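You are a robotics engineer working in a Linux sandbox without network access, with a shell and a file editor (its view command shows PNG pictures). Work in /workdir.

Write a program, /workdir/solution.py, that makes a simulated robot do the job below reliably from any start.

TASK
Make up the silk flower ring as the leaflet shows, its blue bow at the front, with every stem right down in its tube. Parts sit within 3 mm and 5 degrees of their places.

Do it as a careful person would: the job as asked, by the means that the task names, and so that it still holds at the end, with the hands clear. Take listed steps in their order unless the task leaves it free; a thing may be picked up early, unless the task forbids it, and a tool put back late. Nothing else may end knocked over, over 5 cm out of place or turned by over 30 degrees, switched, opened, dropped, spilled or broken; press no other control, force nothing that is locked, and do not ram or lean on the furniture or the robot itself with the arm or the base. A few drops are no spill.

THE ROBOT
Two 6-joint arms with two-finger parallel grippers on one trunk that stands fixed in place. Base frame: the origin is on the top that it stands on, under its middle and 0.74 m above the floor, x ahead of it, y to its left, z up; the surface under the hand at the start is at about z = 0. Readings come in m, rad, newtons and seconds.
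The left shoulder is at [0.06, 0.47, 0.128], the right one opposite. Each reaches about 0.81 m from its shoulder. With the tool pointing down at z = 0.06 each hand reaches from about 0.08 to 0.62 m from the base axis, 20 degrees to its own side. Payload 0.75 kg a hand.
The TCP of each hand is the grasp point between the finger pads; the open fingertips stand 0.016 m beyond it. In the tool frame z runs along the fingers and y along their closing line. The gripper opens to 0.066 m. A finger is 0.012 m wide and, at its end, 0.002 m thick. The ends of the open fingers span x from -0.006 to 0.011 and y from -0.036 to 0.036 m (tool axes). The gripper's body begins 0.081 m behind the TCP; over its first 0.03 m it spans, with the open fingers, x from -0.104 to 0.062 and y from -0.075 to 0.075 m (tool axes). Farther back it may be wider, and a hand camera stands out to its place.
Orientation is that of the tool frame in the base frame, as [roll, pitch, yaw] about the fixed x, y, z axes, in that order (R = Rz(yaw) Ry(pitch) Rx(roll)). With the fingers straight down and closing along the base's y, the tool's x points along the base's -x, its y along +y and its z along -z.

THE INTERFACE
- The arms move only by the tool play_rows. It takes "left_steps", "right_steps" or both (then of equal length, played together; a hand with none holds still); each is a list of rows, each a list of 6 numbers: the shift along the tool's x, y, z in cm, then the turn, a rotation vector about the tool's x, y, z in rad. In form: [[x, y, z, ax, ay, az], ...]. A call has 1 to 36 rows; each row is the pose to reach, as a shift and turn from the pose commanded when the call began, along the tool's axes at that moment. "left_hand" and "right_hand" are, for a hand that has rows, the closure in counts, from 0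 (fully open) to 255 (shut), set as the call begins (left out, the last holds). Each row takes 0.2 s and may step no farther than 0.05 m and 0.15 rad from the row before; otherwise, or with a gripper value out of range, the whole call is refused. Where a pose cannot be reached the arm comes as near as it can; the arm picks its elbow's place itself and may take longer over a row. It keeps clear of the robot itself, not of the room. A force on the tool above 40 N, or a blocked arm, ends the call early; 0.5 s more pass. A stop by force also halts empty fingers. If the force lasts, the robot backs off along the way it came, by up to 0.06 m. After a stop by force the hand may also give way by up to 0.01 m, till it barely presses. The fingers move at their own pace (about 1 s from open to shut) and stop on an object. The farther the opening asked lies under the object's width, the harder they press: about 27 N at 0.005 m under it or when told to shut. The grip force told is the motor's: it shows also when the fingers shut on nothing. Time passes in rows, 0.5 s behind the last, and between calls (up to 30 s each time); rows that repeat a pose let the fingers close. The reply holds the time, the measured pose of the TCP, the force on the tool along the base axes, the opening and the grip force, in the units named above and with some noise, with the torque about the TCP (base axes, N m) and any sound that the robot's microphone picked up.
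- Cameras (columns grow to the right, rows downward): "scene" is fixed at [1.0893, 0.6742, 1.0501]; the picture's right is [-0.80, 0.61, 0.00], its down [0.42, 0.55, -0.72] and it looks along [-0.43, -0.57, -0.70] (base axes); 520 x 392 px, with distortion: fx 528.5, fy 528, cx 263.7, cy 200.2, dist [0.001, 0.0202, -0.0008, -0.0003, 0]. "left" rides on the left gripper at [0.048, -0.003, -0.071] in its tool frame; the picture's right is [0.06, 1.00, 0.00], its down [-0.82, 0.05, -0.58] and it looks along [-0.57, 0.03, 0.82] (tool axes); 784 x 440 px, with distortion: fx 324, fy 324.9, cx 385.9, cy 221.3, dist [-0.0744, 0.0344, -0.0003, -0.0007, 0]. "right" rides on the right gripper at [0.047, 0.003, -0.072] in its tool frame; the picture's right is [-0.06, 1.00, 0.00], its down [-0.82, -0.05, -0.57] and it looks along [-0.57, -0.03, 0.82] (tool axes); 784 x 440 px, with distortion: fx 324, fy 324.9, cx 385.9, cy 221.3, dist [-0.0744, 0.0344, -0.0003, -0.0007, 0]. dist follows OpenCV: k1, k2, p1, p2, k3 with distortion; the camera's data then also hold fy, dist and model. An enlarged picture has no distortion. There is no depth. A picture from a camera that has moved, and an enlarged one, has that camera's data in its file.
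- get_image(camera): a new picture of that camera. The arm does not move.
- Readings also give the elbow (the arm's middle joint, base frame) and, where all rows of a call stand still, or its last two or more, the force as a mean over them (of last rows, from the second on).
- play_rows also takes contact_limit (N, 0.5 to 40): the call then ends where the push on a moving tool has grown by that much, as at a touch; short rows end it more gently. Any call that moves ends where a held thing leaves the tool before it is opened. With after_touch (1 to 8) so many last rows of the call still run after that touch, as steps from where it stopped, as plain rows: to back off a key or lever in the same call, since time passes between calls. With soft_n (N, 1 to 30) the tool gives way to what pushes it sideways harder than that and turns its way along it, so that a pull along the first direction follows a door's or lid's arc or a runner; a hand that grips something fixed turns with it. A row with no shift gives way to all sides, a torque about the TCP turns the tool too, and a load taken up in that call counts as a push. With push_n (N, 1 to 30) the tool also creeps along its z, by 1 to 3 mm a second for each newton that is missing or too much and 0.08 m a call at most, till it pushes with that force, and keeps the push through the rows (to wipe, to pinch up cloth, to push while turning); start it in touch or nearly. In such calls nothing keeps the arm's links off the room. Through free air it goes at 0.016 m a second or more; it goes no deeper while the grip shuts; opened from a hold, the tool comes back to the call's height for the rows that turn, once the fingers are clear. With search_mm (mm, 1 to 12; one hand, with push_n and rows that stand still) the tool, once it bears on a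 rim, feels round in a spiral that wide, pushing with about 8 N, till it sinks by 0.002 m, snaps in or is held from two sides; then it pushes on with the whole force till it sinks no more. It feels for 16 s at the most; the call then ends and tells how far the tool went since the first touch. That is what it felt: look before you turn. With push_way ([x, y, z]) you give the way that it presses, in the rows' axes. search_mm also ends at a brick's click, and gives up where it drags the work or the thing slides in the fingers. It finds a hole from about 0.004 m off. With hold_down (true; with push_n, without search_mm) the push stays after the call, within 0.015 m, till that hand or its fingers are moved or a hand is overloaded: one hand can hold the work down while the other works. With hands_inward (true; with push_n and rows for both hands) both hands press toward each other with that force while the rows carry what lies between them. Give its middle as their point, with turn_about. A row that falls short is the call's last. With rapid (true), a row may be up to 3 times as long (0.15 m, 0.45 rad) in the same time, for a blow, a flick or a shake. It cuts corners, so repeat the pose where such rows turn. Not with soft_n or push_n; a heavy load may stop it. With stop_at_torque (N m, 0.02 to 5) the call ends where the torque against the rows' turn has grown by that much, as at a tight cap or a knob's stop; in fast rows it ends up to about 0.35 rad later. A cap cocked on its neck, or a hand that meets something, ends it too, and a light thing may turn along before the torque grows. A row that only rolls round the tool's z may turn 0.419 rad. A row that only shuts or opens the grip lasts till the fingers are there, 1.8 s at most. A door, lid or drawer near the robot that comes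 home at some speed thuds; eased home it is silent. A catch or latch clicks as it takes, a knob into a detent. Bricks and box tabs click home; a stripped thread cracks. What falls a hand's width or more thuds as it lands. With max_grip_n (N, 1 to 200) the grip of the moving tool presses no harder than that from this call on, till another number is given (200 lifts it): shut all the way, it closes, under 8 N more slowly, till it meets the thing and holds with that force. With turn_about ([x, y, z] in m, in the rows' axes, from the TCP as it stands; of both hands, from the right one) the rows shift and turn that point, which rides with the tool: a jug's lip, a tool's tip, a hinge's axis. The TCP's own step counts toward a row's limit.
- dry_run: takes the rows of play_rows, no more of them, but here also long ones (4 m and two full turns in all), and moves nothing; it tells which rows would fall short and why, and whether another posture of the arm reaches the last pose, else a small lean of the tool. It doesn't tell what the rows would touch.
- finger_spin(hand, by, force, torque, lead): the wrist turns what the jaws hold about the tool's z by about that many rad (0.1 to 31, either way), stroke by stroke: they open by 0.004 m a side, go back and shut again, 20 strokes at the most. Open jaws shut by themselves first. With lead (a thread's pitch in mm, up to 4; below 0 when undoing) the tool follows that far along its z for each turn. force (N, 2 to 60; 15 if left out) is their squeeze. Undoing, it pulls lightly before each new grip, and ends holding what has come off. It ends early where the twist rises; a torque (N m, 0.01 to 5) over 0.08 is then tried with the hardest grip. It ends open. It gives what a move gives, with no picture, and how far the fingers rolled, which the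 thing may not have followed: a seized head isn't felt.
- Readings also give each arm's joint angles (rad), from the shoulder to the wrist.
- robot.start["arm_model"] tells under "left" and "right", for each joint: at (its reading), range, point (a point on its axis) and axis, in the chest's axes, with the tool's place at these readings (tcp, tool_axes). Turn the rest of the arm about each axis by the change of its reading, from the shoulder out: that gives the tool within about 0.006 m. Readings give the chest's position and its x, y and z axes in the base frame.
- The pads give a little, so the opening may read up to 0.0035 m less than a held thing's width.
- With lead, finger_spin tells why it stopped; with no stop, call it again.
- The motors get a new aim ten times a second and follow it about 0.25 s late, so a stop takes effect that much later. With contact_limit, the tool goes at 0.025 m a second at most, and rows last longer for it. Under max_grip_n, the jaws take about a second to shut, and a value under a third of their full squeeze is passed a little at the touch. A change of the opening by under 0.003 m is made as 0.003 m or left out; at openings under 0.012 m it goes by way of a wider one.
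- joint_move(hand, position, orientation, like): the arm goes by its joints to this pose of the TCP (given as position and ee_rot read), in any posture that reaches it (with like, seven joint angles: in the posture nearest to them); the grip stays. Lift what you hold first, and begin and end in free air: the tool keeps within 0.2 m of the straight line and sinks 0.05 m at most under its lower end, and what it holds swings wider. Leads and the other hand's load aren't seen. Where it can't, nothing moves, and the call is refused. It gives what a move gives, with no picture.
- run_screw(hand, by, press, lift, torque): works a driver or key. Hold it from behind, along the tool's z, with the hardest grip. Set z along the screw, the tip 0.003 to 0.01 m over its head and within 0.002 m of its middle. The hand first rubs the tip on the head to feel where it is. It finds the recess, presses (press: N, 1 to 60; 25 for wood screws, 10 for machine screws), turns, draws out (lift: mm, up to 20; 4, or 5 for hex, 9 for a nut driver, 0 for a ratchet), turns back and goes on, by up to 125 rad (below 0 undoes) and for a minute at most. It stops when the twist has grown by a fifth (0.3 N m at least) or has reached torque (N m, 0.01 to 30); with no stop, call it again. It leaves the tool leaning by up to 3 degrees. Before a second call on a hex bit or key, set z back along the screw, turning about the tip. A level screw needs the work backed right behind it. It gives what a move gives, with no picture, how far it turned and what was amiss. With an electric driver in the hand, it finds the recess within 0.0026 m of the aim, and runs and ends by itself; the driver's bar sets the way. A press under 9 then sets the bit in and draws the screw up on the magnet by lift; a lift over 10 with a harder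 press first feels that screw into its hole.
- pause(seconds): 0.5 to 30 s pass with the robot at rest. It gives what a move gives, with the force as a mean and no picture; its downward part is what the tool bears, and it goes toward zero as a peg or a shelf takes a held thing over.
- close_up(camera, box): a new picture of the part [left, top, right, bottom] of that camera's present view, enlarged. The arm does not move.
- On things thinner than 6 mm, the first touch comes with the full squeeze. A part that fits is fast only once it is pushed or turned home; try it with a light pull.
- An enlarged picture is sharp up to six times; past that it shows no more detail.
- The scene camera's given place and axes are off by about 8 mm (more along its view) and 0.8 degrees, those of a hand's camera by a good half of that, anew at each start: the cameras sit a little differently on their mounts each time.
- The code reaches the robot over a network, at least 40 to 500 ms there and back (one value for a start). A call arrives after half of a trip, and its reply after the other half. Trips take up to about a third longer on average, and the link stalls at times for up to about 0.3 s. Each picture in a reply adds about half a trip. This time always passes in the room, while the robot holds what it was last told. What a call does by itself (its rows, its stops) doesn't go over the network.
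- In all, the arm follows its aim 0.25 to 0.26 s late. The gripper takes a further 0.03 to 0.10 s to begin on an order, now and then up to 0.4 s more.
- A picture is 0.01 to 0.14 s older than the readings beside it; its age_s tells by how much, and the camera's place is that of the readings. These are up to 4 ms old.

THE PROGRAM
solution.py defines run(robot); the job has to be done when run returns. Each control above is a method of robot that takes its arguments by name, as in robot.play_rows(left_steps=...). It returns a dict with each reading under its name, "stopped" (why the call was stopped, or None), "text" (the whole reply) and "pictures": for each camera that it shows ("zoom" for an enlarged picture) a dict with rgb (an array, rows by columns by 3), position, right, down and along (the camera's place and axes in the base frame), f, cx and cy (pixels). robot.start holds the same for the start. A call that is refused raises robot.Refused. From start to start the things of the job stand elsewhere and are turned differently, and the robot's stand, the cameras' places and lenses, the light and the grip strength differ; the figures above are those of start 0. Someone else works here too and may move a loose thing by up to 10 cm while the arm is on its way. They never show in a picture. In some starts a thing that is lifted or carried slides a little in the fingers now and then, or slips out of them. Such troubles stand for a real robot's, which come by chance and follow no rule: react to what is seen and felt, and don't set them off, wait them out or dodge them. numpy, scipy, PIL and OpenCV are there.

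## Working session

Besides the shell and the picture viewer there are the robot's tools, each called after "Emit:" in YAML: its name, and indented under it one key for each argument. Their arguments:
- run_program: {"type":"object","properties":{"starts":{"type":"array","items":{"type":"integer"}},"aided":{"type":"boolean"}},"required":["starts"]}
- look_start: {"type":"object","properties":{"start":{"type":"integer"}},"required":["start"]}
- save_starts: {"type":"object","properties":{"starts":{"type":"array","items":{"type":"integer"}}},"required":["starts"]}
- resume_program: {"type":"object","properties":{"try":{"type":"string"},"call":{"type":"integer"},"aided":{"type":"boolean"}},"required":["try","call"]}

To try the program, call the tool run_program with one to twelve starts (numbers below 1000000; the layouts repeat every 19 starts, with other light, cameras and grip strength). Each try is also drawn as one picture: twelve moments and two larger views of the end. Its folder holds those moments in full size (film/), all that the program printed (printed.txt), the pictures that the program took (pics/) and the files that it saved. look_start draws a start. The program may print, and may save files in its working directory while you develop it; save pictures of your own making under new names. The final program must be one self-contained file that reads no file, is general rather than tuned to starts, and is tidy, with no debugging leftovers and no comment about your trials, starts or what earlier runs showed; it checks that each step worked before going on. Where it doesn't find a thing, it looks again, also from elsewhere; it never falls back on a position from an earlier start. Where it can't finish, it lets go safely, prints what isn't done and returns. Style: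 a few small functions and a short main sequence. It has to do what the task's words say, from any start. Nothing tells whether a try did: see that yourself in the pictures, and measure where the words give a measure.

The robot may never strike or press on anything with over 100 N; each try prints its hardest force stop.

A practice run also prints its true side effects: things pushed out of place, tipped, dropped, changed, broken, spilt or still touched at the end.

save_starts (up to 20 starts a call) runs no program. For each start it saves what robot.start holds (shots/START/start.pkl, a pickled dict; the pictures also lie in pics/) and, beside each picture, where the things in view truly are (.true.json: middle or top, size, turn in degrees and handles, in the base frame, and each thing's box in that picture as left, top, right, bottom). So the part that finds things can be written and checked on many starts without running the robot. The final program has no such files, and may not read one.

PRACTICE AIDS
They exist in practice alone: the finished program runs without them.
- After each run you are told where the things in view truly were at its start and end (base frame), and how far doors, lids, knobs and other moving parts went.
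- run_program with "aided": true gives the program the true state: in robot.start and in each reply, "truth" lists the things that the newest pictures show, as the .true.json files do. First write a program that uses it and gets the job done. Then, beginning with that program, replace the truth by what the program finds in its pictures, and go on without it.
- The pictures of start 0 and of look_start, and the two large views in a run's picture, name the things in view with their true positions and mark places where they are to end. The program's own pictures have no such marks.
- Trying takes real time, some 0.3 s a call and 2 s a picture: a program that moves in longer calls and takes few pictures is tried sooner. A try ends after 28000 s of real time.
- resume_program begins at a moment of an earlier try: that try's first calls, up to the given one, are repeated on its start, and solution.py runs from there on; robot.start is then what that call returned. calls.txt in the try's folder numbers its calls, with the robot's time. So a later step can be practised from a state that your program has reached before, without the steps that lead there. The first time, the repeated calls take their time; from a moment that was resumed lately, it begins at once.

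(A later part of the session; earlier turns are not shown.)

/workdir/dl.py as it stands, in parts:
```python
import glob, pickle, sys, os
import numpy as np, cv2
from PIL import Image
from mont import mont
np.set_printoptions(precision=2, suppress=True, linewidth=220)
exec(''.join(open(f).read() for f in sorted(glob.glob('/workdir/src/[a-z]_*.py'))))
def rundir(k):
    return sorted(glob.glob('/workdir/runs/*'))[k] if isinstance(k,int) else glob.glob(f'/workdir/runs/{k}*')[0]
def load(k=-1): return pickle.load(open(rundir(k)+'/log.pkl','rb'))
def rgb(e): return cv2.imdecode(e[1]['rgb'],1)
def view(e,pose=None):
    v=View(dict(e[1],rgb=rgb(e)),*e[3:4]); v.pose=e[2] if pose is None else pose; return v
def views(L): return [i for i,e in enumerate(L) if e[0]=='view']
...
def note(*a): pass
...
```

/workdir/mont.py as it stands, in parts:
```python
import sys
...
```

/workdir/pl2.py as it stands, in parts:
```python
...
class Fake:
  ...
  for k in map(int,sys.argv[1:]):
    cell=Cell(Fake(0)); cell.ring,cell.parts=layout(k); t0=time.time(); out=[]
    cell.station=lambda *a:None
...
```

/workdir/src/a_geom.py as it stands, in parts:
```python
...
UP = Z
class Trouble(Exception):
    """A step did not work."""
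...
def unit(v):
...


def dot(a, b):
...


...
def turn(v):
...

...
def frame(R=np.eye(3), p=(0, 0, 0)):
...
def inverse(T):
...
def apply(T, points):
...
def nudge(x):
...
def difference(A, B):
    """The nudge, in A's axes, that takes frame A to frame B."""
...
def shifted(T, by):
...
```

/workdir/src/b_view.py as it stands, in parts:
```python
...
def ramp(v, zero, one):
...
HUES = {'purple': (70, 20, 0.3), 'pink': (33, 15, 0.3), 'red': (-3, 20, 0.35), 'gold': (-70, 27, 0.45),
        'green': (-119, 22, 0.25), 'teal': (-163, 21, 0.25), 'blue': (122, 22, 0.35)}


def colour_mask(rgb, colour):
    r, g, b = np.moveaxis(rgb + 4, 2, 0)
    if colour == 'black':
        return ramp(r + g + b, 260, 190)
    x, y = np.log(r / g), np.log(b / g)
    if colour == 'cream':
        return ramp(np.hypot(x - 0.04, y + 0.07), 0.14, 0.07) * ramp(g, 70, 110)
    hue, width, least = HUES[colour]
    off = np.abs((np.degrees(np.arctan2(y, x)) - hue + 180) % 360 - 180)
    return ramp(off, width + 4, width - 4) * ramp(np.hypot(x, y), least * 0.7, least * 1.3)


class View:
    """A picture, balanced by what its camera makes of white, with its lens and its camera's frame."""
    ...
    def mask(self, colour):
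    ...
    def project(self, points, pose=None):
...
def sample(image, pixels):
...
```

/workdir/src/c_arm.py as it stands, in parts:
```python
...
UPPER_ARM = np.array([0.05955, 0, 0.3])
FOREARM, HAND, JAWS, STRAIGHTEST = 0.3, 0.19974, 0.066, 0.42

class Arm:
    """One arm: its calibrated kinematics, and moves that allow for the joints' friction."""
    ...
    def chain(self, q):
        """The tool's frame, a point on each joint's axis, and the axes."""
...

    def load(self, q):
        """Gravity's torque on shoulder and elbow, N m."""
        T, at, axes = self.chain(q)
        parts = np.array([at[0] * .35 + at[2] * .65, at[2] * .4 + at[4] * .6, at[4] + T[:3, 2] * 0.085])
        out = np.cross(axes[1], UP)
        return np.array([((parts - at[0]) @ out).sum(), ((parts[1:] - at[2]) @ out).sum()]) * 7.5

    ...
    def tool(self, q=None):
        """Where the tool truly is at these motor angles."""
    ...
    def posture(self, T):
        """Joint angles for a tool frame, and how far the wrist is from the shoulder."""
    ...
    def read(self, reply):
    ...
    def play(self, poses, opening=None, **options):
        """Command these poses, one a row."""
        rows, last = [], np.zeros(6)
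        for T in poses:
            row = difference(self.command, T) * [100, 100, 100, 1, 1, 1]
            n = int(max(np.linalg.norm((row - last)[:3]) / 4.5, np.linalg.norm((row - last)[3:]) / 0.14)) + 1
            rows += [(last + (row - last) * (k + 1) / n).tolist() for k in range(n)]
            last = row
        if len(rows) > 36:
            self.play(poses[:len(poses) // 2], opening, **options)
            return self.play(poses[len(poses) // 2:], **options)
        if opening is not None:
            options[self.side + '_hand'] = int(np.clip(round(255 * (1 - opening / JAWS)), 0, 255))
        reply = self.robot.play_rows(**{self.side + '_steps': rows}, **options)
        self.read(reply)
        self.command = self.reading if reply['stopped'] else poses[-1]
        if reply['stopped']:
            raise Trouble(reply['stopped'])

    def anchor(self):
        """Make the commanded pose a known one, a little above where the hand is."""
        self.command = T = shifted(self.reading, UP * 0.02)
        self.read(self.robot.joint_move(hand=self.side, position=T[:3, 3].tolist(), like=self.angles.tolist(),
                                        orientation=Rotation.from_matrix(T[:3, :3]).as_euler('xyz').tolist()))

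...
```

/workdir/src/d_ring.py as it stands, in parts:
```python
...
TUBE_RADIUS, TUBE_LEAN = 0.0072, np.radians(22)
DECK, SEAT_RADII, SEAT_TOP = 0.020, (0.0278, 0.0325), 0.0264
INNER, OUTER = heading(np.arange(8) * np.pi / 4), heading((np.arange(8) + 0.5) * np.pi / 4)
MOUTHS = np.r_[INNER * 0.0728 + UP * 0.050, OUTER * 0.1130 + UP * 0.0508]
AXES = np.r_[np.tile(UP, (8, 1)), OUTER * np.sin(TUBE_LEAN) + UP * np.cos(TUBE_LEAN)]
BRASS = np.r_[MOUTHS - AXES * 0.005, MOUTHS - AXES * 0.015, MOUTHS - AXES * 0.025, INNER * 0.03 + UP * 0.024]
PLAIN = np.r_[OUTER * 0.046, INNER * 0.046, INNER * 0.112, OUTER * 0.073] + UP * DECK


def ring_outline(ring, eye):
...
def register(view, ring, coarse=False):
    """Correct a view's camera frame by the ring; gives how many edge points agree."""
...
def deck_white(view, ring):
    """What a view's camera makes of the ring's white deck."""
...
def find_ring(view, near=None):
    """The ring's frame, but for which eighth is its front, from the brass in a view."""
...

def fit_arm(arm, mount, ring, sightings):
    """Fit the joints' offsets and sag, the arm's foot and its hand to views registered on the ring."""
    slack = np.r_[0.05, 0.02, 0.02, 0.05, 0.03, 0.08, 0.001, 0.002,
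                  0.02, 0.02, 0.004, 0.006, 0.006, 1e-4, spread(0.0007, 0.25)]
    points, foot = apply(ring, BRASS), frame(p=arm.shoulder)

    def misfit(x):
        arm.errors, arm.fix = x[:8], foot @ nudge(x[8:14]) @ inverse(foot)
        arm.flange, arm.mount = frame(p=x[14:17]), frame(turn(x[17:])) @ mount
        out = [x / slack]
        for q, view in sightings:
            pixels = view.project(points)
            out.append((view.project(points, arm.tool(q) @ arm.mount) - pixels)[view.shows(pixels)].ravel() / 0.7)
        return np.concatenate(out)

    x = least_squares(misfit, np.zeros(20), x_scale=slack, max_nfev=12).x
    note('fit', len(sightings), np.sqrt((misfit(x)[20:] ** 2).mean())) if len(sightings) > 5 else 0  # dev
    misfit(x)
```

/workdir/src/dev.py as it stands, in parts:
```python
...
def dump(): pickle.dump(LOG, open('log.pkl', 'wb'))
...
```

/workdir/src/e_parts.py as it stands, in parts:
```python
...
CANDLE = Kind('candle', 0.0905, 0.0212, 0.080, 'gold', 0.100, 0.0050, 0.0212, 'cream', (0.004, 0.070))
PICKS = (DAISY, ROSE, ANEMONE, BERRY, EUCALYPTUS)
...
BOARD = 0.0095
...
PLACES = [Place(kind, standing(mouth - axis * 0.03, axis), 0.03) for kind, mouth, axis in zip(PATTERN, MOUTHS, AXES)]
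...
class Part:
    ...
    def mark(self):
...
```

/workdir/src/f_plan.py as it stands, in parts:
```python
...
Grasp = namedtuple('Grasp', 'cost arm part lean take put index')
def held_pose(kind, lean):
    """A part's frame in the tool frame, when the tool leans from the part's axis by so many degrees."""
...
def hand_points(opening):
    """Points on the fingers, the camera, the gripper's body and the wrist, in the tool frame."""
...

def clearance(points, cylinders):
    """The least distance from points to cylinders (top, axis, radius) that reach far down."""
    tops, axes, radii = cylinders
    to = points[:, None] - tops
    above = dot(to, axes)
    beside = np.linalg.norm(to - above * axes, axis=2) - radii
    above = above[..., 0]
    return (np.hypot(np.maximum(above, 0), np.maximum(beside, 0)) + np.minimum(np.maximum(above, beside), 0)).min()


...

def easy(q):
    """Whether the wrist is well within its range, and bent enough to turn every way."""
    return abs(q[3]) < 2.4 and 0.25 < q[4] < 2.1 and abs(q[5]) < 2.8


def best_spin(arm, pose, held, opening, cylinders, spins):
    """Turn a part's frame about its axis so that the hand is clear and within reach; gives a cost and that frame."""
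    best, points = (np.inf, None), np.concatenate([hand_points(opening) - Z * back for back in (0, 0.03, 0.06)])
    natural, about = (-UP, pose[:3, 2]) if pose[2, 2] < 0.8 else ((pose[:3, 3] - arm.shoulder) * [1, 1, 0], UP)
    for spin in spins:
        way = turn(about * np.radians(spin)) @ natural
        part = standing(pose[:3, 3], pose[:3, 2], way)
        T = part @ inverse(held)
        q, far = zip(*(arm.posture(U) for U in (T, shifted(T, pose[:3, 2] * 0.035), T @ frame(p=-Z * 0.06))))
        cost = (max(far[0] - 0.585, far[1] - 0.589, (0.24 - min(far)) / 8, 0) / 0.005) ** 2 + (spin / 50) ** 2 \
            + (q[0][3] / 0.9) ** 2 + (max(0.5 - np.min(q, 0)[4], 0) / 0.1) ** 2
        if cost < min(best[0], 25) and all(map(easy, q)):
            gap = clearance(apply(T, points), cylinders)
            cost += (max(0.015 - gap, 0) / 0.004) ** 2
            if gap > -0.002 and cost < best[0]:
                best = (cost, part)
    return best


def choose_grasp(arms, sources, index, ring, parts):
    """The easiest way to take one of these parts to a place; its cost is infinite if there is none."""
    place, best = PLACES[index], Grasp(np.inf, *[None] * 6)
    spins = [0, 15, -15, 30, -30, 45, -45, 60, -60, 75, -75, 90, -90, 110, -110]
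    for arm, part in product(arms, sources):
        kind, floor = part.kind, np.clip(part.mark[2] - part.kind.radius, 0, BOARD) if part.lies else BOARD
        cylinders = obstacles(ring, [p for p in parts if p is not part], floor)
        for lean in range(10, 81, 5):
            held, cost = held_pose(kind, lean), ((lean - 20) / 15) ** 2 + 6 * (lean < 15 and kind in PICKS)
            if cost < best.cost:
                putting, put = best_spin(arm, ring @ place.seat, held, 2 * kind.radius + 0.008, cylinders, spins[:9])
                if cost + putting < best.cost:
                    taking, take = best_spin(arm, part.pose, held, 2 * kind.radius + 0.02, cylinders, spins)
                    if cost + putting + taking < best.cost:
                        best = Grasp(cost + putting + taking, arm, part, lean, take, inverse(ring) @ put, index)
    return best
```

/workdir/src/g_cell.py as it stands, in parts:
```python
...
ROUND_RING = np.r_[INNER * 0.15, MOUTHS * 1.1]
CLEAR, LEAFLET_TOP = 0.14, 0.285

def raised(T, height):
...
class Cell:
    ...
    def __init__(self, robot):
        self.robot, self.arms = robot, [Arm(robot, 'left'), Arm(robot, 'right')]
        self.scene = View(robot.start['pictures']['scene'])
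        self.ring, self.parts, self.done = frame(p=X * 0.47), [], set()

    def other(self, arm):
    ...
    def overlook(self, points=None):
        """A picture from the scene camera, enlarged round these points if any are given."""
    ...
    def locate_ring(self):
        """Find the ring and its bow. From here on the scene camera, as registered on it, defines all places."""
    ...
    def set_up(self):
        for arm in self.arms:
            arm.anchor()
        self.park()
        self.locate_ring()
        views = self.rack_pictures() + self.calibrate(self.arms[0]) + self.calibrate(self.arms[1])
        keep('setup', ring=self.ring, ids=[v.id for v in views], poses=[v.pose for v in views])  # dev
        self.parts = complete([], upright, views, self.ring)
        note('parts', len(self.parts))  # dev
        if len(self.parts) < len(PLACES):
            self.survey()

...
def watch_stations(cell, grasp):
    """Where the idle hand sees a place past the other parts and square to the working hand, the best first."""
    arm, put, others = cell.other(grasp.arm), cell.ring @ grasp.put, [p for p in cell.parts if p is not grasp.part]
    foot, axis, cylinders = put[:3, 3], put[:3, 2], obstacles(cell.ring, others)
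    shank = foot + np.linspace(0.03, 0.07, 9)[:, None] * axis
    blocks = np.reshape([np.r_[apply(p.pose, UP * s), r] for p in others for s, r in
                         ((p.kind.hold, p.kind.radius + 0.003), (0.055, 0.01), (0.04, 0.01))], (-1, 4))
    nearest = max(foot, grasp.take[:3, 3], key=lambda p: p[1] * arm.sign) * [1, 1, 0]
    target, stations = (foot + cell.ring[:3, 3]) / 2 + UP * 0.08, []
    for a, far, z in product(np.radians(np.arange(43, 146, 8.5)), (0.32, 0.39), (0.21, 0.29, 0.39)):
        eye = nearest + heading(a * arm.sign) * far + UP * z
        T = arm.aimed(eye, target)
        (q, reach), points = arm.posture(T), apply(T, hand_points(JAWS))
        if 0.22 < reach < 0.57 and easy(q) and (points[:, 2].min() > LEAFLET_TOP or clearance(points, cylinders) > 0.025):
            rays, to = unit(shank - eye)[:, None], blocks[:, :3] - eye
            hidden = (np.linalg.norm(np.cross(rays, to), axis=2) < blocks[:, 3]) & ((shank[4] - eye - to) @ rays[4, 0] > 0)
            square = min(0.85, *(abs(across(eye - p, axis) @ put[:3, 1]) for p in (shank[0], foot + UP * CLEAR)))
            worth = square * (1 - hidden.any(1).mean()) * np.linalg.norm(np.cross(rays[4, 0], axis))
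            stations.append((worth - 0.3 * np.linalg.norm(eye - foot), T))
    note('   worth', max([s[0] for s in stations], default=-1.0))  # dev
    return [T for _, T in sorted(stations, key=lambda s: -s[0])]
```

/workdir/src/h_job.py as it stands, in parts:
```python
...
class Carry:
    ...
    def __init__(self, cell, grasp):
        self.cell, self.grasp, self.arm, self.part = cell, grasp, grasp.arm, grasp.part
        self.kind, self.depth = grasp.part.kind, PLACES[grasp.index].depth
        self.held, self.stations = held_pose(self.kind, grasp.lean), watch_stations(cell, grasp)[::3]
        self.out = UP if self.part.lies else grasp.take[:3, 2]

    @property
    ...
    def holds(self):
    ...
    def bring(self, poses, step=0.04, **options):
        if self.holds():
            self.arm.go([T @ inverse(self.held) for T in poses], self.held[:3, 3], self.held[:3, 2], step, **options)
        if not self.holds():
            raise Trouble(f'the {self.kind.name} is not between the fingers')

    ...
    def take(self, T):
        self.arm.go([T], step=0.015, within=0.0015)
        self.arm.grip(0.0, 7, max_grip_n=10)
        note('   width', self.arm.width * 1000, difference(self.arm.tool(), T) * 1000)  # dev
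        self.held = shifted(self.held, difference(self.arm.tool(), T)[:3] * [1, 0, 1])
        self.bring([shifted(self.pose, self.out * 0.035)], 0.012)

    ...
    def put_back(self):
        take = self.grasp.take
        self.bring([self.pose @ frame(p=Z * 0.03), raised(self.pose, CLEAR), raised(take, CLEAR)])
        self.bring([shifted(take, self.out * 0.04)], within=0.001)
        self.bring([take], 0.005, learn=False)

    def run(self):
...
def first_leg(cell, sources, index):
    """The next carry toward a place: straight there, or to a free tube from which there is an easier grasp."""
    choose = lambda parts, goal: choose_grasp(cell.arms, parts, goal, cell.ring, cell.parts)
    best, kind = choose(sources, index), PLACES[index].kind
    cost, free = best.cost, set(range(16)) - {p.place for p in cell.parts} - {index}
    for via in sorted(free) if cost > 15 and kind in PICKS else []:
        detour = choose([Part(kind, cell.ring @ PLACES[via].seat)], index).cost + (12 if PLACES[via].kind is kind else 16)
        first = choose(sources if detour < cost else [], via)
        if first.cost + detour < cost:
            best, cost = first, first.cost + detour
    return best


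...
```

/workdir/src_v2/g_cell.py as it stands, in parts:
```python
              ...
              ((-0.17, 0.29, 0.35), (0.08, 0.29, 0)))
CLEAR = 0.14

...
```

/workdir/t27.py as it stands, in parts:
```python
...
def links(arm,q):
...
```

```bash
cd /workdir && cat > t28.py <<'E'
from dl import *
from pl2 import Fake
L=load(sys.argv[1]); a,b=int(sys.argv[2]),int(sys.argv[3])
A={s:Arm(Fake(0),s) for s in ('left','right')}
for i,e in enumerate(L[:b]):
    if e[0]!='call': continue
    if e[2]=='joint_move':
        arm=A[e[3]['hand']]; arm.command=frame(Rotation.from_euler('xyz',e[3]['orientation']).as_matrix(),e[3]['position']); arm.read(e[4])
    if e[2]=='play_rows':
        s='left' if 'left_steps' in e[3] else 'right'; arm=A[s]; q0=arm.q.copy(); arm.read(e[4])
        arm.command=arm.reading if e[4]['stopped'] else arm.command@nudge(np.array(e[3][s+'_steps'][-1])/[100,100,100,1,1,1])
        if i>=a: print(i,s[0],len(e[3][s+'_steps']),'q',arm.q.round(3).tolist(),'moved',((arm.q-q0)*1000).round(),'cmd-q',((arm.posture(arm.command)[0]-arm.q)*1000).round(),arm.load(arm.q).round(1))
E
python3 t28.py 016_start10003 1306 1345; echo; python3 t28.py 016_start10003 1140 1183;  echo; python3 t28.py 015_start7013 585 605
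```

```text
1307 r 10 q [1.097, 0.678, 1.036, -0.338, 1.209, -0.023] moved [ -47.  107.   40.   -8. -126.   22.] cmd-q [  2.  44. -14.   4.  10.  -3.] [8.4 3.7]
1308 r 5 q [1.093, 0.68, 1.033, -0.339, 1.21, -0.027] moved [-4.  2. -3. -1.  1. -4.] cmd-q [  3.  43. -15.   3.  13.   1.] [8.4 3.7]
1309 r 7 q [1.093, 0.683, 1.025, -0.338, 1.216, -0.031] moved [-0.  3. -7.  1.  6. -4.] cmd-q [ 4. 40. -8.  2.  7.  5.] [8.4 3.7]
1310 r 7 q [1.131, 0.681, 0.942, -0.339, 1.314, -0.041] moved [ 38.  -3. -83.  -1.  98. -11.] cmd-q [  7.  16. -25.   7.  20.  -4.] [8.4 3.7]
1314 r 19 q [0.65, -0.018, 1.721, 0.068, 0.851, 0.55] moved [-481. -698.  779.  407. -462.  591.] cmd-q [ 17.  20.  -6. -32.   8.  32.] [5.  3.9]
1322 r 10 q [0.637, 0.039, 1.914, 0.175, 0.589, 0.457] moved [ -13.   57.  193.  108. -263.  -92.] cmd-q [ 19.  37.   1. -54.   1.  47.] [5.1 3.7]
1330 r 8 q [0.623, 0.059, 1.928, 0.227, 0.553, 0.408] moved [-14.  20.  14.  51. -36. -49.] cmd-q [ 16.  35.  -2. -65.   5.  60.] [5.2 3.7]
1331 r 9 q [0.631, 0.059, 1.929, 0.215, 0.552, 0.421] moved [  8.  -0.   0. -12.  -1.  13.] cmd-q [ 19.  36.  -3. -53.   6.  48.] [5.2 3.7]
1332 r 8 q [0.629, 0.06, 1.932, 0.223, 0.549, 0.413] moved [-1.  1.  3.  8. -2. -8.] cmd-q [ 20.  35.  -6. -61.   8.  56.] [5.2 3.6]
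1333 r 9 q [0.632, 0.06, 1.931, 0.209, 0.554, 0.429] moved [  2.   0.  -1. -14.   5.  16.] cmd-q [ 18.  34.  -6. -47.   3.  40.] [5.2 3.6]
1334 r 9 q [0.643, 0.101, 1.937, 0.219, 0.503, 0.423] moved [ 11.  41.   6.   9. -52.  -6.] cmd-q [ 13.  38.  -5. -58.   7.  51.] [5.4 3.6]
1342 r 8 q [0.617, 0.034, 1.931, 0.224, 0.588, 0.412] moved [-26. -67.  -6.   5.  85. -10.] cmd-q [ 16.  15. -19. -65.  17.  57.] [5.1 3.7]
1343 l 10 q [-0.755, -0.258, 1.511, -0.104, 1.538, 0.203] moved [ -22.  117. -445.   80.  488.  -89.] cmd-q [-15.  -1. -19.   9.   2. -13.] [3.3 3.6]

1144 r 9 q [0.955, 0.384, 1.838, -0.674, 0.871, -1.404] moved [ -68.  112.   13.  -61. -127.   34.] cmd-q [ -0.  51. -13.  -3.   3.   5.] [6.3 3. ]
1145 r 5 q [0.955, 0.384, 1.839, -0.673, 0.871, -1.398] moved [-0. -0.  1.  1. -0.  6.] cmd-q [-3. 54. -0.  3.  2. -4.] [6.3 3. ]
1146 r 5 q [0.955, 0.384, 1.838, -0.672, 0.871, -1.396] moved [-0.  0. -0.  1. -0.  2.] cmd-q [-6. 57.  1.  5.  1. -9.] [6.3 3. ]
1147 r 5 q [0.954, 0.383, 1.839, -0.671, 0.869, -1.398] moved [-1. -0.  0.  1. -2. -2.] cmd-q [ -8.  60.   2.   6.   2. -10.] [6.3 3. ]
1148 r 7 q [0.942, 0.406, 1.841, -0.667, 0.86, -1.4] moved [-12.  22.   2.   4.  -9.  -3.] cmd-q [ 5. 37. -0.  2. 11. -7.] [6.3 2.9]
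1149 r 7 q [0.951, 0.319, 1.802, -0.63, 0.937, -1.464] moved [ 10. -87. -39.  37.  77. -64.] cmd-q [  7.  13.  -8.   4.  11. -11.] [6.2 3.2]
1153 r 23 q [1.028, 0.764, 0.699, -0.377, 0.922, 0.133] moved [   77.   445. -1103.   252.   -15.  1597.] cmd-q [  4.  46. -23.  -2.  10.   7.] [9. 4.]
1161 r 10 q [1.035, 0.736, 0.931, -0.482, 0.758, 0.273] moved [   7.  -28.  231. -104. -164.  140.] cmd-q [ 1.  5.  4. -2. -2.  6.] [8.9 4. ]
1169 r 9 q [1.027, 0.722, 0.994, -0.495, 0.701, 0.301] moved [ -8. -14.  64. -13. -57.  28.] cmd-q [2. 7. 1. 0. 3. 6.] [8.8 4. ]
1170 r 6 q [1.031, 0.742, 0.996, -0.489, 0.701, 0.291] moved [  4.  20.   1.   6.   0. -10.] cmd-q [ 13.  46. -11.   1.   7.   9.] [8.9 4. ]
1171 r 6 q [1.026, 0.724, 0.985, -0.482, 0.704, 0.302] moved [ -5. -18. -11.   8.   2.  11.] cmd-q [  4.   7. -11.  -4.   5.   4.] [8.8 4. ]
1172 r 6 q [1.055, 0.745, 1.0, -0.503, 0.695, 0.306] moved [ 29.  21.  15. -21.  -9.   4.] cmd-q [ 5. 40. -4.  2.  9. -3.] [8.9 4. ]
1173 r 9 q [1.038, 0.721, 1.055, -0.519, 0.645, 0.342] moved [-17. -25.  55. -16. -50.  36.] cmd-q [-16.   6.   5. -11.   6.   1.] [8.8 4. ]
1181 r 9 q [1.035, 0.751, 0.933, -0.468, 0.747, 0.273] moved [  -2.   30. -122.   51.  102.  -70.] cmd-q [  2.  43. -22.   7.  18.  -5.] [8.9 4. ]
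1182 l 7 q [-0.4, -0.286, 2.172, -0.57, 0.81, 0.928] moved [-229.  185. -156.  118. -129. -238.] cmd-q [ -8.  -7. -18.   3.  -4.  -8.] [3.2 3.7]

591 r 6 q [0.506, 0.959, 0.425, 0.341, 1.521, -0.046] moved [  2.   2.  36.   8. -13. -17.] cmd-q [  3. -16.  -3.   8.  -3.  -3.] [9.2 3.7]
592 r 6 q [0.505, 0.945, 0.375, 0.345, 1.547, -0.037] moved [ -1. -14. -50.   5.  25.   9.] cmd-q [  1. -53.  36.   4. -28.  -6.] [9.2 3.7]
593 r 8 q [0.505, 0.944, 0.438, 0.338, 1.511, -0.048] moved [  0.  -1.  64.  -7. -36. -11.] cmd-q [  1.  -3. -18.   1.   5.  -1.] [9.2 3.7]
594 r 6 q [0.505, 0.965, 0.403, 0.338, 1.53, -0.041] moved [ -0.  21. -36.  -0.  19.   7.] cmd-q [  1. -21.  11.  10. -11.  -5.] [9.2 3.7]
595 r 11 q [0.511, 0.926, 0.487, 0.353, 1.483, -0.076] moved [  7. -39.  84.  15. -47. -36.] cmd-q [  4. -45.   9.   3. -11.  -7.] [9.2 3.7]
603 r 7 q [0.491, 0.952, 0.406, 0.362, 1.523, -0.071] moved [-20.  26. -81.   9.  39.   6.] cmd-q [ -1. -33.  14.   5. -11.  -4.] [9.2 3.7]
604 l 11 q [-0.368, 0.446, 0.947, -0.392, 1.605, 1.275] moved [  19.  230. -636.  194.  496.  -98.] cmd-q [ -3.  -6. -13.  -1.   0.  -1.] [7.3 3.6]
```

```bash
cd /workdir && cp -r src src_v3 && cat > t29.py <<'E'
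from dl import *
import time
LEAF=pickle.load(open('leaf.pkl','rb'))
LEAFLET_SIZE, LEAFLET_LEAN = np.array([0, 0.2085, 0.1505]), 0.511
def find_leaflet(view):
    """The leaflet's frame, x out of its face, by its white margin."""
    s = np.linspace(-1, 1, 24)
    rim = np.concatenate([np.c_[0 * s, a, b] for a, b in ((s, s * 0 - 1), (s, s * 0 + 1), (s * 0 - 1, s), (s * 0 + 1, s))])
    def score(pose):
        inner, outer = (sample(view.rgb, view.project(apply(pose, rim * (LEAFLET_SIZE + by) * [0, 1, 1]))[None])[0] for by in (-0.004, 0.006))
        white = lambda c: colour_white(c)
        return (white(inner) * (1 - white(outer))).mean()
    poses = [frame(turn(UP * yaw), (x, y, 0)) @ frame(turn(Y * -LEAFLET_LEAN)) @ frame(p=Z * LEAFLET_SIZE)
             for x, y, yaw in product(np.arange(0.2, 0.36, 0.006), np.arange(-0.18, 0.12, 0.006), np.radians(np.arange(-8, 9, 2)))]
    sc=[score(p) for p in poses]
    return poses[np.argmax(sc)],max(sc),np.median(sc)
def colour_white(c):
    r,g,b=(c+4).T
    return ramp(np.hypot(np.log(r/g),np.log(b/g)),0.16,0.08)*ramp(g,70,110)
for r,c in LEAF.items():
    L=load(r); looks=[e[1] for e in L if e[0]=='look' and e[1]['side']=='scene']
    e=L[looks[0]['id']]; v=View(dict(e[1],rgb=rgb(e)),L[looks[2]['id']][3]); v.pose=looks[2]['pose']
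    ring=[e[1]['ring'] for e in L if e[0]=='setup'][0]
    tr=[t for e in L if e[0]=='call' and e[4].get('truth') for t in e[4]['truth'] if 'base' in t['name']][0]; off=np.r_[np.array(tr['centre'][:2])-ring[:2,3],0]
    t=time.time(); P,s,m=find_leaflet(v); 
    print(r,round(s,2),round(m,2),(apply(P,LEAFLET_SIZE*[0,-1,1])+off-c[0])*1000,(apply(P,LEAFLET_SIZE)+off-c[1])*1000,round(time.time()-t,1))
E
python3 t29.py
```

```text
015_start1008 0.4 0.09 [-2.27 16.18 -2.07] [-2.09 15.76 -2.07] 1.7
015_start4002 0.54 0.12 [ 0.02  7.03 -2.07] [-0.4   6.64 -2.07] 1.6
015_start5004 0.48 0.11 [-10.07   3.3   -2.07] [10.8   3.4  -2.07] 1.6
015_start7013 0.67 0.11 [ 6.94 -1.35 -2.07] [-7.54 -2.02 -2.07] 1.7
015_start8015 0.51 0.1 [ 8.39 -1.44 -2.07] [-6.07 -2.11 -2.07] 1.6
015_start9017 0.51 0.11 [-5.57 -0.02 -2.07] [ 9.14 -0.69 -2.07] 1.7
016_start10001 0.46 0.13 [-1.55 -1.78 -2.07] [ 4.15 -1.95 -2.07] 1.6
016_start10002 0.5 0.1 [ 1.63  2.81 -2.07] [ 3.81  2.48 -2.07] 1.7
016_start10003 0.6 0.1 [10.47  0.19 -2.07] [-4.02 -0.48 -2.07] 1.7
016_start10004 0.48 0.11 [ 7.6   1.22 -2.07] [-6.73  0.55 -2.07] 1.7
016_start10005 0.38 0.13 [13.26  3.04 -2.07] [-1.19  2.38 -2.07] 1.7
016_start10006 0.59 0.12 [ 2.01 -0.89 -2.07] [-9.34 -1.15 -2.07] 1.6
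```

```bash
cd /workdir && python3 - <<'E'
def sub(f,old,new,n=1):
    s=open(f).read(); assert s.count(old)>=1,(f,old); assert n==0 or s.count(old)==n,(f,old,s.count(old)); open(f,'w').write(s.replace(old,new))
sub('src/c_arm.py','''    def load(self, q):
''','''    def links(self, q):
        """Points along the middle of the upper arm and the forearm."""
        _, _, elbow, _, wrist, _ = self.chain(q)[1]
        knee = self.shoulder + turn(Z * q[0]) @ turn(Y * q[1]) @ (UPPER_ARM * Z)
        return apply(self.fix, np.concatenate(np.linspace([self.shoulder, knee, elbow], [knee, elbow, wrist], 20)))

    def load(self, q):
''')
sub('src/c_arm.py','''        self.command = self.reading if reply['stopped'] else poses[-1]
        if reply['stopped']:
            raise Trouble(reply['stopped'])
''','''        self.command = poses[-1]
        if reply['stopped']:
            self.anchor()
            raise Trouble(reply['stopped'])
''')
sub('src/c_arm.py','''        self.command = T = shifted(self.reading, UP * 0.02)
''','''        self.command = T = shifted(self.reading, UP * 0.02 + unit(self.shoulder - self.reading[:3, 3]) * 0.008)
''')
sub('src/c_arm.py','FOREARM, HAND, JAWS, STRAIGHTEST = 0.3, 0.19974, 0.066, 0.42','FOREARM, HAND, LINK_RADIUS, JAWS, STRAIGHTEST = 0.3, 0.19974, 0.048, 0.066, 0.42')
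sub('src/d_ring.py','''def fit_arm(''','''def find_leaflet(view):
    """The frame of the leaflet on its easel, x out of its face, by its white margin."""
    s, one = np.linspace(-1, 1, 24), np.ones(24)
    rim = np.c_[np.zeros(96), np.r_[s, s, one, -one], np.r_[one, -one, s, s]]
    places = np.stack(np.meshgrid(np.arange(0.2, 0.36, 0.005), np.arange(-0.2, 0.2, 0.005), [0]), -1).reshape(-1, 1, 3)
    tries = []
    for yaw in np.radians(np.arange(-8, 9, 1.0)):
        pose = frame(turn(UP * yaw) @ turn(Y * -LEAFLET_LEAN)) @ frame(p=Z * LEAFLET)
        on, off = (sample(view.mask('cream'), view.project(places + apply(pose, rim * (LEAFLET + margin))))
                   for margin in (-0.004, 0.006))
        score = (on * (1 - off)).mean(1)
        tries.append((score.max(), shifted(pose, places[score.argmax(), 0])))
    note('leaflet', max(t[0] for t in tries))  # dev
    return max(tries, key=lambda t: t[0])[1]


def fit_arm(''')
sub('src/d_ring.py','''PLAIN = np.r_[OUTER * 0.046, INNER * 0.046, INNER * 0.112, OUTER * 0.073] + UP * DECK
''','''PLAIN = np.r_[OUTER * 0.046, INNER * 0.046, INNER * 0.112, OUTER * 0.073] + UP * DECK
LEAFLET, LEAFLET_LEAN = np.array([0, 0.417, 0.301]) / 2, np.radians(29.3)
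''')
E
cat > t30.py <<'E'
from dl import *
import time,dl
dl.note=lambda *a:print(round(a[1],2),end=' ')
LEAF=pickle.load(open('leaf.pkl','rb'))
for r,c in LEAF.items():
    L=load(r); looks=[e[1] for e in L if e[0]=='look' and e[1]['side']=='scene']
    e=L[looks[0]['id']]; v=View(dict(e[1],rgb=rgb(e)),L[looks[2]['id']][3]); v.pose=looks[2]['pose']
    ring=[e[1]['ring'] for e in L if e[0]=='setup'][0]
    tr=[t for e in L if e[0]=='call' and e[4].get('truth') for t in e[4]['truth'] if 'base' in t['name']][0]; off=np.r_[np.array(tr['centre'][:2])-ring[:2,3],0]
    t=time.time(); P=find_leaflet(v); 
    print(r,(apply(P,LEAFLET*[0,-1,1])+off-c[0])*1000,(apply(P,LEAFLET)+off-c[1])*1000,round(time.time()-t,1))
E
python3 t30.py
```

```text
0.3 015_start1008 [  0.02 -26.22  -2.13] [  7.47 -26.7   -2.13] 0.6
0.31 015_start4002 [  2.4  -39.75  -2.13] [ -5.29 -39.7   -2.13] 0.5
0.32 015_start5004 [  13.73 -134.47   -2.13] [   5.51 -135.38   -2.13] 0.4
0.35 015_start7013 [ -8.52 151.66  -2.13] [ -8.45 151.25  -2.13] 0.4
0.31 015_start8015 [ -87.79 -102.44   -2.13] [ -65.87 -103.42   -2.13] 0.4
0.28 015_start9017 [ 132.12 -138.54   -2.13] [  88.68 -141.24   -2.13] 0.4
0.3 016_start10001 [  30.59 -139.02   -2.13] [   7.25 -141.23   -2.13] 0.4
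0.26 016_start10002 [ 11.28 -66.6   -2.13] [  6.19 -67.25  -2.13] 0.4
0.29 016_start10003 [ 30.37 251.19  -2.13] [ 15.88 250.52  -2.13] 0.4
0.35 016_start10004 [ -68.2  -186.31   -2.13] [ -75.26 -186.79   -2.13] 0.4
0.35 016_start10005 [-21.83   1.66  -2.13] [-14.44   1.18  -2.13] 0.4
0.37 016_start10006 [ -3.09 112.11  -2.13] [-14.44 111.85  -2.13] 0.4
```

```bash
cd /workdir && cat > t31.py <<'E'
from dl import *
LEAF=pickle.load(open('leaf.pkl','rb'))
for r,c in LEAF.items():
    L=load(r); looks=[e[1] for e in L if e[0]=='look' and e[1]['side']=='scene']
    e=L[looks[0]['id']]; v=View(dict(e[1],rgb=rgb(e)),L[looks[2]['id']][3]); v.pose=looks[2]['pose']
    ring=[e[1]['ring'] for e in L if e[0]=='setup'][0]
    tr=[t for e in L if e[0]=='call' and e[4].get('truth') for t in e[4]['truth'] if 'base' in t['name']][0]; off=np.r_[np.array(tr['centre'][:2])-ring[:2,3],0]
    c=c-off; m=c.mean(0); s=np.linspace(0,1,20)[:,None]; rim=np.concatenate([c[i]+(c[(i+1)%4]-c[i])*s for i in range(4)])
    col=sample(v.rgb,v.project(m+(rim-m)*0.96)[None])[0]+4; ch=np.log(col[:,[0,2]]/col[:,1:2])
    col2=sample(v.rgb,v.project(c[3]+(c[2]-c[3])*s+X*0.015)[None])[0]+4; ch2=np.log(col2[:,[0,2]]/col2[:,1:2])
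    print(r,np.percentile(ch,[20,50,80],axis=0).T.ravel(),np.median(col[:,1]),np.median(ch2,0))
E
python3 t31.py
```

```text
015_start1008 [0.02 0.03 0.05 0.01 0.02 0.02] 179.0578 [ 0.13 -0.14]
015_start4002 [0.   0.01 0.01 0.   0.01 0.02] 144.01273 [ 0.12 -0.15]
015_start5004 [0.01 0.02 0.02 0.   0.01 0.02] 162.1579 [ 0.1  -0.14]
015_start7013 [0.01 0.01 0.02 0.01 0.02 0.02] 174.43344 [ 0.11 -0.13]
015_start8015 [0.   0.01 0.02 0.   0.01 0.02] 172.49222 [ 0.1 -0.1]
015_start9017 [0.01 0.01 0.02 0.01 0.01 0.02] 165.4281 [ 0.11 -0.14]
016_start10001 [-0.    0.01  0.01  0.    0.02  0.04] 143.7024 [ 0.11 -0.13]
016_start10002 [0.01 0.02 0.02 0.02 0.02 0.03] 164.04962 [ 0.12 -0.15]
016_start10003 [0.01 0.01 0.02 0.02 0.02 0.03] 179.12454 [ 0.11 -0.12]
016_start10004 [0.01 0.02 0.02 0.   0.01 0.02] 178.95532 [ 0.1  -0.13]
016_start10005 [0.02 0.02 0.03 0.02 0.02 0.03] 160.76286 [ 0.1  -0.09]
016_start10006 [0.01 0.02 0.02 0.   0.01 0.02] 162.6174 [ 0.1  -0.11]
```

```bash
cd /workdir && cat > sub.py <<'E'
def sub(f,old,new,n=1):
    f='/workdir/src/'+f; s=open(f).read(); assert s.count(old)>=1,(f,old); assert n==0 or s.count(old)==n,(f,old,s.count(old)); open(f,'w').write(s.replace(old,new))
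def between(f,a,b,new):
    f='/workdir/src/'+f; s=open(f).read(); i=s.index(a); j=s.index(b,i) if b else len(s); open(f,'w').write(s[:i]+new+s[j:])
E
python3 - <<'E'
from sub import *
sub('b_view.py',"""    if colour == 'cream':
        return ramp(np.hypot(x - 0.04, y + 0.07), 0.14, 0.07) * ramp(g, 70, 110)
""","""    if colour in PALE:
        return ramp(np.hypot(x - PALE[colour][0], y - PALE[colour][1]), 0.14, 0.07) * ramp(g, 70, 110)
""")
sub('b_view.py',"""'blue': (122, 22, 0.35)}
""","""'blue': (122, 22, 0.35)}
PALE = {'white': (0, 0.03), 'cream': (0.04, -0.07)}
""")
sub('d_ring.py',"view.mask('cream')","view.mask('white')")
between('f_plan.py','def clearance(','def easy(','''def outside(*excesses):
    """The distance from a solid, given how far a point lies beyond each of its square faces."""
    return np.linalg.norm(np.maximum(excesses, 0), axis=0) + np.minimum(np.max(excesses, axis=0), 0)


class Obstacles:
    """The leaflet, and as cylinders that reach far down: the racks, the ring, its tubes and all parts but one."""

    def __init__(self, cell, but):
        ring, parts = cell.ring, [p for p in cell.parts if p is not but]
        floor = np.clip(but.mark[2] - but.kind.radius, 0, BOARD)
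        rows = [(UP * floor, UP, 2), (ring[:3, 3] + UP * DECK, UP, 0.125)]
        rows += [(apply(ring, mouth), ring[:3, :3] @ axis, TUBE_RADIUS) for mouth, axis in zip(MOUTHS, AXES)]
        rows += [(apply(p.pose, UP * p.kind.length), p.pose[:3, 2], p.kind.radius) for p in parts]
        rows += [(p.mark + UP * 0.014, UP, 0.005) for p in parts if p.kind is CANDLE]
        self.tops, self.axes, self.radii = map(np.array, zip(*rows))
        self.to_leaflet = inverse(cell.leaflet)

    def leaflet_gap(self, points):
        x, y, z = apply(self.to_leaflet, points).T
        return outside(x, abs(y) - LEAFLET[1], z - LEAFLET[2]).min()

    def gap(self, hand, links):
        """How far the points of a hand and of its arm's links keep clear."""
        to = hand[:, None] - self.tops
        above = dot(to, self.axes)
        beside = np.linalg.norm(to - above * self.axes, axis=2) - self.radii
        return min(outside(above[..., 0], beside).min(), self.leaflet_gap(hand) - 0.005,
                   (self.leaflet_gap(links) - LINK_RADIUS) * 0.7)


''')
sub('f_plan.py','def best_spin(arm, pose, held, opening, cylinders, spins):','def best_spin(arm, pose, held, opening, obstacles, spins):')
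sub('f_plan.py','gap = clearance(apply(T, points), cylinders)','gap = obstacles.gap(apply(T, points), np.r_[arm.links(q[0]), arm.links(q[2])])')
between('f_plan.py','def choose_grasp(',None,'''def choose_grasp(cell, sources, index):
    """The easiest way to take one of these parts to a place; its cost is infinite if there is none."""
    ring, best = cell.ring, Grasp(np.inf, *[None] * 6)
    spins = [0, 15, -15, 30, -30, 45, -45, 60, -60, 75, -75, 90, -90, 110, -110]
    for arm, part in product(cell.arms, sources):
        kind, obstacles, seat = part.kind, Obstacles(cell, part), ring @ PLACES[index].seat
        for lean in range(10, 81, 5):
            held, cost = held_pose(kind, lean), ((lean - 20) / 15) ** 2 + 6 * (lean < 15 and kind in PICKS)
            if cost < best.cost:
                putting, put = best_spin(arm, seat, held, 2 * kind.radius + 0.008, obstacles, spins[:9])
                if cost + putting < best.cost:
                    taking, take = best_spin(arm, part.pose, held, 2 * kind.radius + 0.02, obstacles, spins)
                    if cost + putting + taking < best.cost:
                        best = Grasp(cost + putting + taking, arm, part, lean, take, inverse(ring) @ put, index)
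    return best
''')
sub('g_cell.py','CLEAR, LEAFLET_TOP = 0.14, 0.285','CLEAR = 0.14')
sub('g_cell.py','''        self.ring, self.parts, self.done = frame(p=X * 0.47), [], set()
''','''        self.ring, self.leaflet, self.parts, self.done = frame(p=X * 0.47), None, [], set()
''')
sub('g_cell.py','''        self.locate_ring()
''','''        self.locate_ring()
        self.leaflet = find_leaflet(self.overlook())
''')
sub('g_cell.py',"foot, axis, cylinders = put[:3, 3], put[:3, 2], obstacles(cell.ring, others)","foot, axis, obstacles = put[:3, 3], put[:3, 2], Obstacles(cell, grasp.part)")
sub('g_cell.py','''        (q, reach), points = arm.posture(T), apply(T, hand_points(JAWS))
        if 0.22 < reach < 0.57 and easy(q) and (points[:, 2].min() > LEAFLET_TOP or clearance(points, cylinders) > 0.025):
''','''        q, reach = arm.posture(T)
        if 0.22 < reach < 0.57 and easy(q) and obstacles.gap(apply(T, hand_points(JAWS)), arm.links(q)) > 0.022:
''')
sub('h_job.py','''    choose = lambda parts, goal: choose_grasp(cell.arms, parts, goal, cell.ring, cell.parts)
    best, kind = choose(sources, index), PLACES[index].kind
''','''    best, kind = choose_grasp(cell, sources, index), PLACES[index].kind
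''')
sub('h_job.py','''        detour = choose([Part(kind, cell.ring @ PLACES[via].seat)], index).cost + (12 if PLACES[via].kind is kind else 16)
        first = choose(sources if detour < cost else [], via)
''','''        second = choose_grasp(cell, [Part(kind, cell.ring @ PLACES[via].seat)], index)
        detour = second.cost + (12 if PLACES[via].kind is kind else 16)
        first = choose_grasp(cell, sources if detour < cost else [], via)
''')
sub('h_job.py','''        self.out = UP if self.part.lies else grasp.take[:3, 2]
''','''        self.out, self.gripped = UP if self.part.lies else grasp.take[:3, 2], None
''')
sub('h_job.py','''        self.held = shifted(self.held, difference(self.arm.tool(), T)[:3] * [1, 0, 1])
''','''        self.gripped = self.arm.tool()
        self.held = shifted(self.held, difference(self.gripped, T)[:3] * [1, 0, 1])
''')
sub('h_job.py','''        take = self.grasp.take
        self.bring([self.pose @ frame(p=Z * 0.03), raised(self.pose, CLEAR), raised(take, CLEAR)])
        self.bring([shifted(take, self.out * 0.04)], within=0.001)
        self.bring([take], 0.005, learn=False)
''','''        home = self.gripped @ self.held
        self.bring([self.pose @ frame(p=Z * 0.03), raised(self.pose, CLEAR), raised(home, CLEAR)])
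        self.bring([shifted(home, self.out * 0.04), shifted(home, self.out * 0.028)], 0.02, within=0.0008)
        self.bring([home], 0.005, learn=False)
''')
sub('h_job.py','''            if self.holds():
                self.put_back()''','''            if self.gripped is not None and self.holds():
                self.put_back()''')
E
python3 t30.py; cat > t32.py <<'E'
from dl import *
import dl
dl.note=lambda *a:None
out={}
for k in range(19):
    s=pickle.load(open(f'shots/{k}/start.pkl','rb')); v=View(s['pictures']['scene'])
    ring=find_ring(v); register(v,ring,True); w=View(s['pictures']['scene'],deck_white(v,ring)); w.pose=v.pose
    import json; d=json.load(open(f'shots/{k}/pics/000_scene.true.json')); d=d['things'] if isinstance(d,dict) and 'things' in d else d
    b=[t for t in d if 'base' in t['name']][0]
    P=shifted(find_leaflet(w),np.r_[np.array(b['centre'][:2])-ring[:2,3],0]); out[k]=P; print(k,b['centre'],apply(P,LEAFLET*[0,-1,1])*1000,apply(P,LEAFLET)*1000)
pickle.dump(out,open('leaf19.pkl','wb'))
E
python3 t32.py
```

```text
0.45 015_start1008 [-1.37 11.18 -2.13] [-1.19 10.76 -2.13] 0.6
0.69 015_start4002 [-1.08  3.03 -2.13] [-1.5   2.65 -2.13] 0.6
0.63 015_start5004 [-7.51  2.76 -2.13] [ 6.08  2.8  -2.13] 0.4
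0.79 015_start7013 [ 5.14 -0.88 -2.13] [-2.07 -1.36 -2.13] 0.4
0.59 015_start8015 [ 5.29 -5.45 -2.13] [-9.17 -6.11 -2.13] 0.4
0.58 015_start9017 [-4.1   3.32 -2.13] [ 3.33  2.84 -2.13] 0.4
0.55 016_start10001 [-8.35  2.7  -2.13] [ 4.62  2.71 -2.13] 0.4
0.53 016_start10002 [-6.18  3.28 -2.13] [ 3.28  3.14 -2.13] 0.4
0.76 016_start10003 [ 1.67 -1.34 -2.13] [-5.55 -1.82 -2.13] 0.4
0.62 016_start10004 [ 1.8  -1.31 -2.13] [-5.26 -1.79 -2.13] 0.5
0.5 016_start10005 [ 5.45  1.52 -2.13] [-1.72  1.04 -2.13] 0.4
0.71 016_start10006 [-1.7  -0.29 -2.13] [-5.78 -0.61 -2.13] 0.4
0 [0.487, -0.066, 0.027] [ 149.36 -249.04  262.49] [142.08 167.9  262.49]
1 [0.467, -0.048, 0.027] [ 107.7  -225.5   262.49] [107.7  191.5  262.49]
2 [0.441, -0.057, 0.027] [ 146.81 -288.92  262.49] [124.99 127.5  262.49]
3 [0.454, -0.055, 0.027] [ 118.08 -300.9   262.49] [125.36 116.04 262.49]
4 [0.494, -0.038, 0.027] [ 143.6  -242.27  262.49] [114.51 173.72 262.49]
5 [0.499, -0.024, 0.027] [ 125.51 -279.23  262.49] [140.06 137.51 262.49]
6 [0.449, -0.068, 0.027] [ 127.7  -238.5   262.49] [127.7  178.5  262.49]
7 [0.49, -0.035, 0.027] [ 111.7  -276.5   262.49] [111.7  140.5  262.49]
8 [0.457, -0.033, 0.027] [ 143.7  -281.5   262.49] [143.7  135.5  262.49]
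9 [0.5, -0.05, 0.027] [ 132.08 -273.9   262.49] [139.36 143.04 262.49]
10 [0.457, -0.05, 0.027] [ 124.36 -211.04  262.49] [117.08 205.9  262.49]
11 [0.447, -0.062, 0.027] [ 113.08 -281.9   262.49] [120.36 135.04 262.49]
12 [0.479, -0.04, 0.027] [ 108.51 -316.23  262.49] [123.06 100.51 262.49]
13 [0.456, -0.059, 0.027] [ 120.7  -247.5   262.49] [120.7  169.5  262.49]
14 [0.479, -0.056, 0.027] [ 118.7  -282.5   262.49] [118.7  134.5  262.49]
15 [0.469, -0.041, 0.027] [ 143.08 -309.9   262.49] [150.36 107.04 262.49]
16 [0.449, -0.062, 0.027] [ 122.06 -282.51  262.49] [107.51 134.23 262.49]
17 [0.481, -0.052, 0.027] [ 129.99 -208.5   262.49] [151.81 207.92 262.49]
18 [0.467, -0.037, 0.027] [ 105.51 -291.72  262.49] [134.6  124.27 262.49]
```

```bash
cd /workdir && sed -i "s/cell.ring,cell.parts=layout(k); t0/cell.ring,cell.parts=layout(k); cell.leaflet=pickle.load(open('leaf19.pkl','rb'))[k]; t0/" pl2.py && (python3 pl2.py 0 1 2 3 4 5 6 7 8 9 > o1.txt 2>&1 & python3 pl2.py 10 11 12 13 14 15 16 17 18 > o2.txt 2>&1; wait; cat o1.txt o2.txt)
```

```text
0 [ 0.48 -0.07] 16R10(9) 0R25 7R20 5R15 6R15 1L35 3L20 2L30 4R20 8L60(13) 15R45 14R20 9L20 10L15 11L20 13R15 11L20 12R15 17L35 t 5
1 [ 0.46 -0.05] 16R10(9) 0R25 7R20 5R20 6R20 1L25 3L15 2L25 4R15 8L45 15R45(7) 14R20 9L20 10L15 11L20 13R15 11L20 12R15 17L30 t 5
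2 [ 0.44 -0.06] 16R10(9) 0R20 7R20 5R15 6R20 1L25 3L20 2L15 4R15 8L50(7) 15R30 14R20 9L20 10L15 11L20 13R15 11L20 12R20 17L30 t 5
3 [ 0.45 -0.05] 16R10(9) 0R20 7R20 5R20 6R20 1L30 3L15 2L20 4R15 8L55(9) 15R35 14R20 9L20 10L15 11L20 13R15 11L20 12R15 17L30 t 5
4 [ 0.49 -0.04] 16R10(11) 0R30 7R20 5R20 6R20 1L35 3L20 2L25 4R15 8L60(12) 15R45 14R20 9L20 10L15 11L15 13R15 11L15 12R15 17L35 t 5
5 [ 0.5  -0.02] 16R20(12) 0R35 7R25 5R15 6R20 1L30 3L20 2L25 4R20 8L60(11) 15R50(8) 14R20 9L20 10L20 11L15 13R15 11L15 12R15 17L30 t 5
6 [ 0.45 -0.07] 16R10(9) 0R20 7R20 5R20 6R15 1L30 3L15 2L30 4R20 8L50(7) 15R35 14R20 9L20 10L15 11L20[w0.18] 13R15 11L20[w0.18] 12R15[w0.14] 17L30 t 5
7 [ 0.49 -0.04] 16R40(10) 0R30 7R20 5R20 6R15 1L30 3L15 2L20 4R20 8L55(9) 15R50(7) 14R20 9L20 10L15 11L20 13R15 11L20 12R15 17L30 t 5
8 [ 0.45 -0.03] 16R10(9) 0R25 7R20 5R20 6R20 1L25 3L20 2L20 4R20 8L55(8) 15R35 14R20 9L20 10L15 13L60(13) 11L20 12R20 17L25 t 5
9 [ 0.5  -0.05] 16R35(8) 0R30 7R20 5R20 6R20 1L40 3L20 2L30 4R20 8L65(29) 15R40 14R20 9L25 10L20 11L15 13R15 11L15 12R15 17L35 t 6
10 [ 0.45 -0.05] 16R10(9) 0R25 7R20 5R20 6R20 1L25 3L15 2L20 4R15 8L40 15R45 14R20 9L20 10R30 11L20 13R15 11L20 12L40 17L30 t 5
11 [ 0.44 -0.06] 16R10(9) 0R20 7R20 5R20 6R20 1L30 3L15 2L20 4R15 8L55(9) 15R30 14R20 9L20 10L15 11L20[w0.19] 13R15 11L20[w0.19] 12R15 17L30 t 6
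12 [ 0.48 -0.04] 16R10(11) 0R30 7R20 5R20 6R20 1L30 3L20 2L25 4R20 8L60(14) 15R40 14R20 9L20 10L15 13L60(13) 11L15 12R15 17L30 t 5
13 [ 0.45 -0.06] 16R10(8) 0R20 7R20 5R20 6R20 1L30 3L15 2L20 4R15 8L55(9) 15R35 14R20 9L20 10L15 11L15 13R15 11L15 12R15 17L30 t 5
14 [ 0.48 -0.06] 16R10(9) 0R25 7R20 5R20 6R20 1L35 3L20 2L30 4R15 8L60(16) 15R40 14R20 9L20 10L15 11L15 13R15 11L15 12R15 17L35 t 6
15 [ 0.47 -0.04] 16R20(11) 0R25 7R20 5R20 6R20 1L30 3L20 2L20 4R15 8L55(9) 15R40 14R20 9L20 10L15 11L15 13R15 11L15 12R20 17L30 t 6
16 [ 0.45 -0.06] 16R10(9) 0R20 7R20 5R20 6R15 1L25 3L20 2L25 4R20 8L45 15R40 14R20 9L20 10L15 11L20 13R15 11L20 12R15 17L30 t 5
17 [ 0.48 -0.05] 16R10(9) 0R30 7R20 5R15 6R20 1L30 3L20 2L30 4R15 8L50(8) 15R50(7) 14R20 9L20 10L15 11L20 13R15 11L20 12R15 17L35 t 5
18 [ 0.46 -0.04] 16R10(9) 0R30 7R20 5R20 6R15 1L25 3L20 2L15 4R20 8L45 15R45 14R20 9L20 10L15 11L20[w0.20] 13R15 11L20[w0.20] 12R15 17L30 t 5
```

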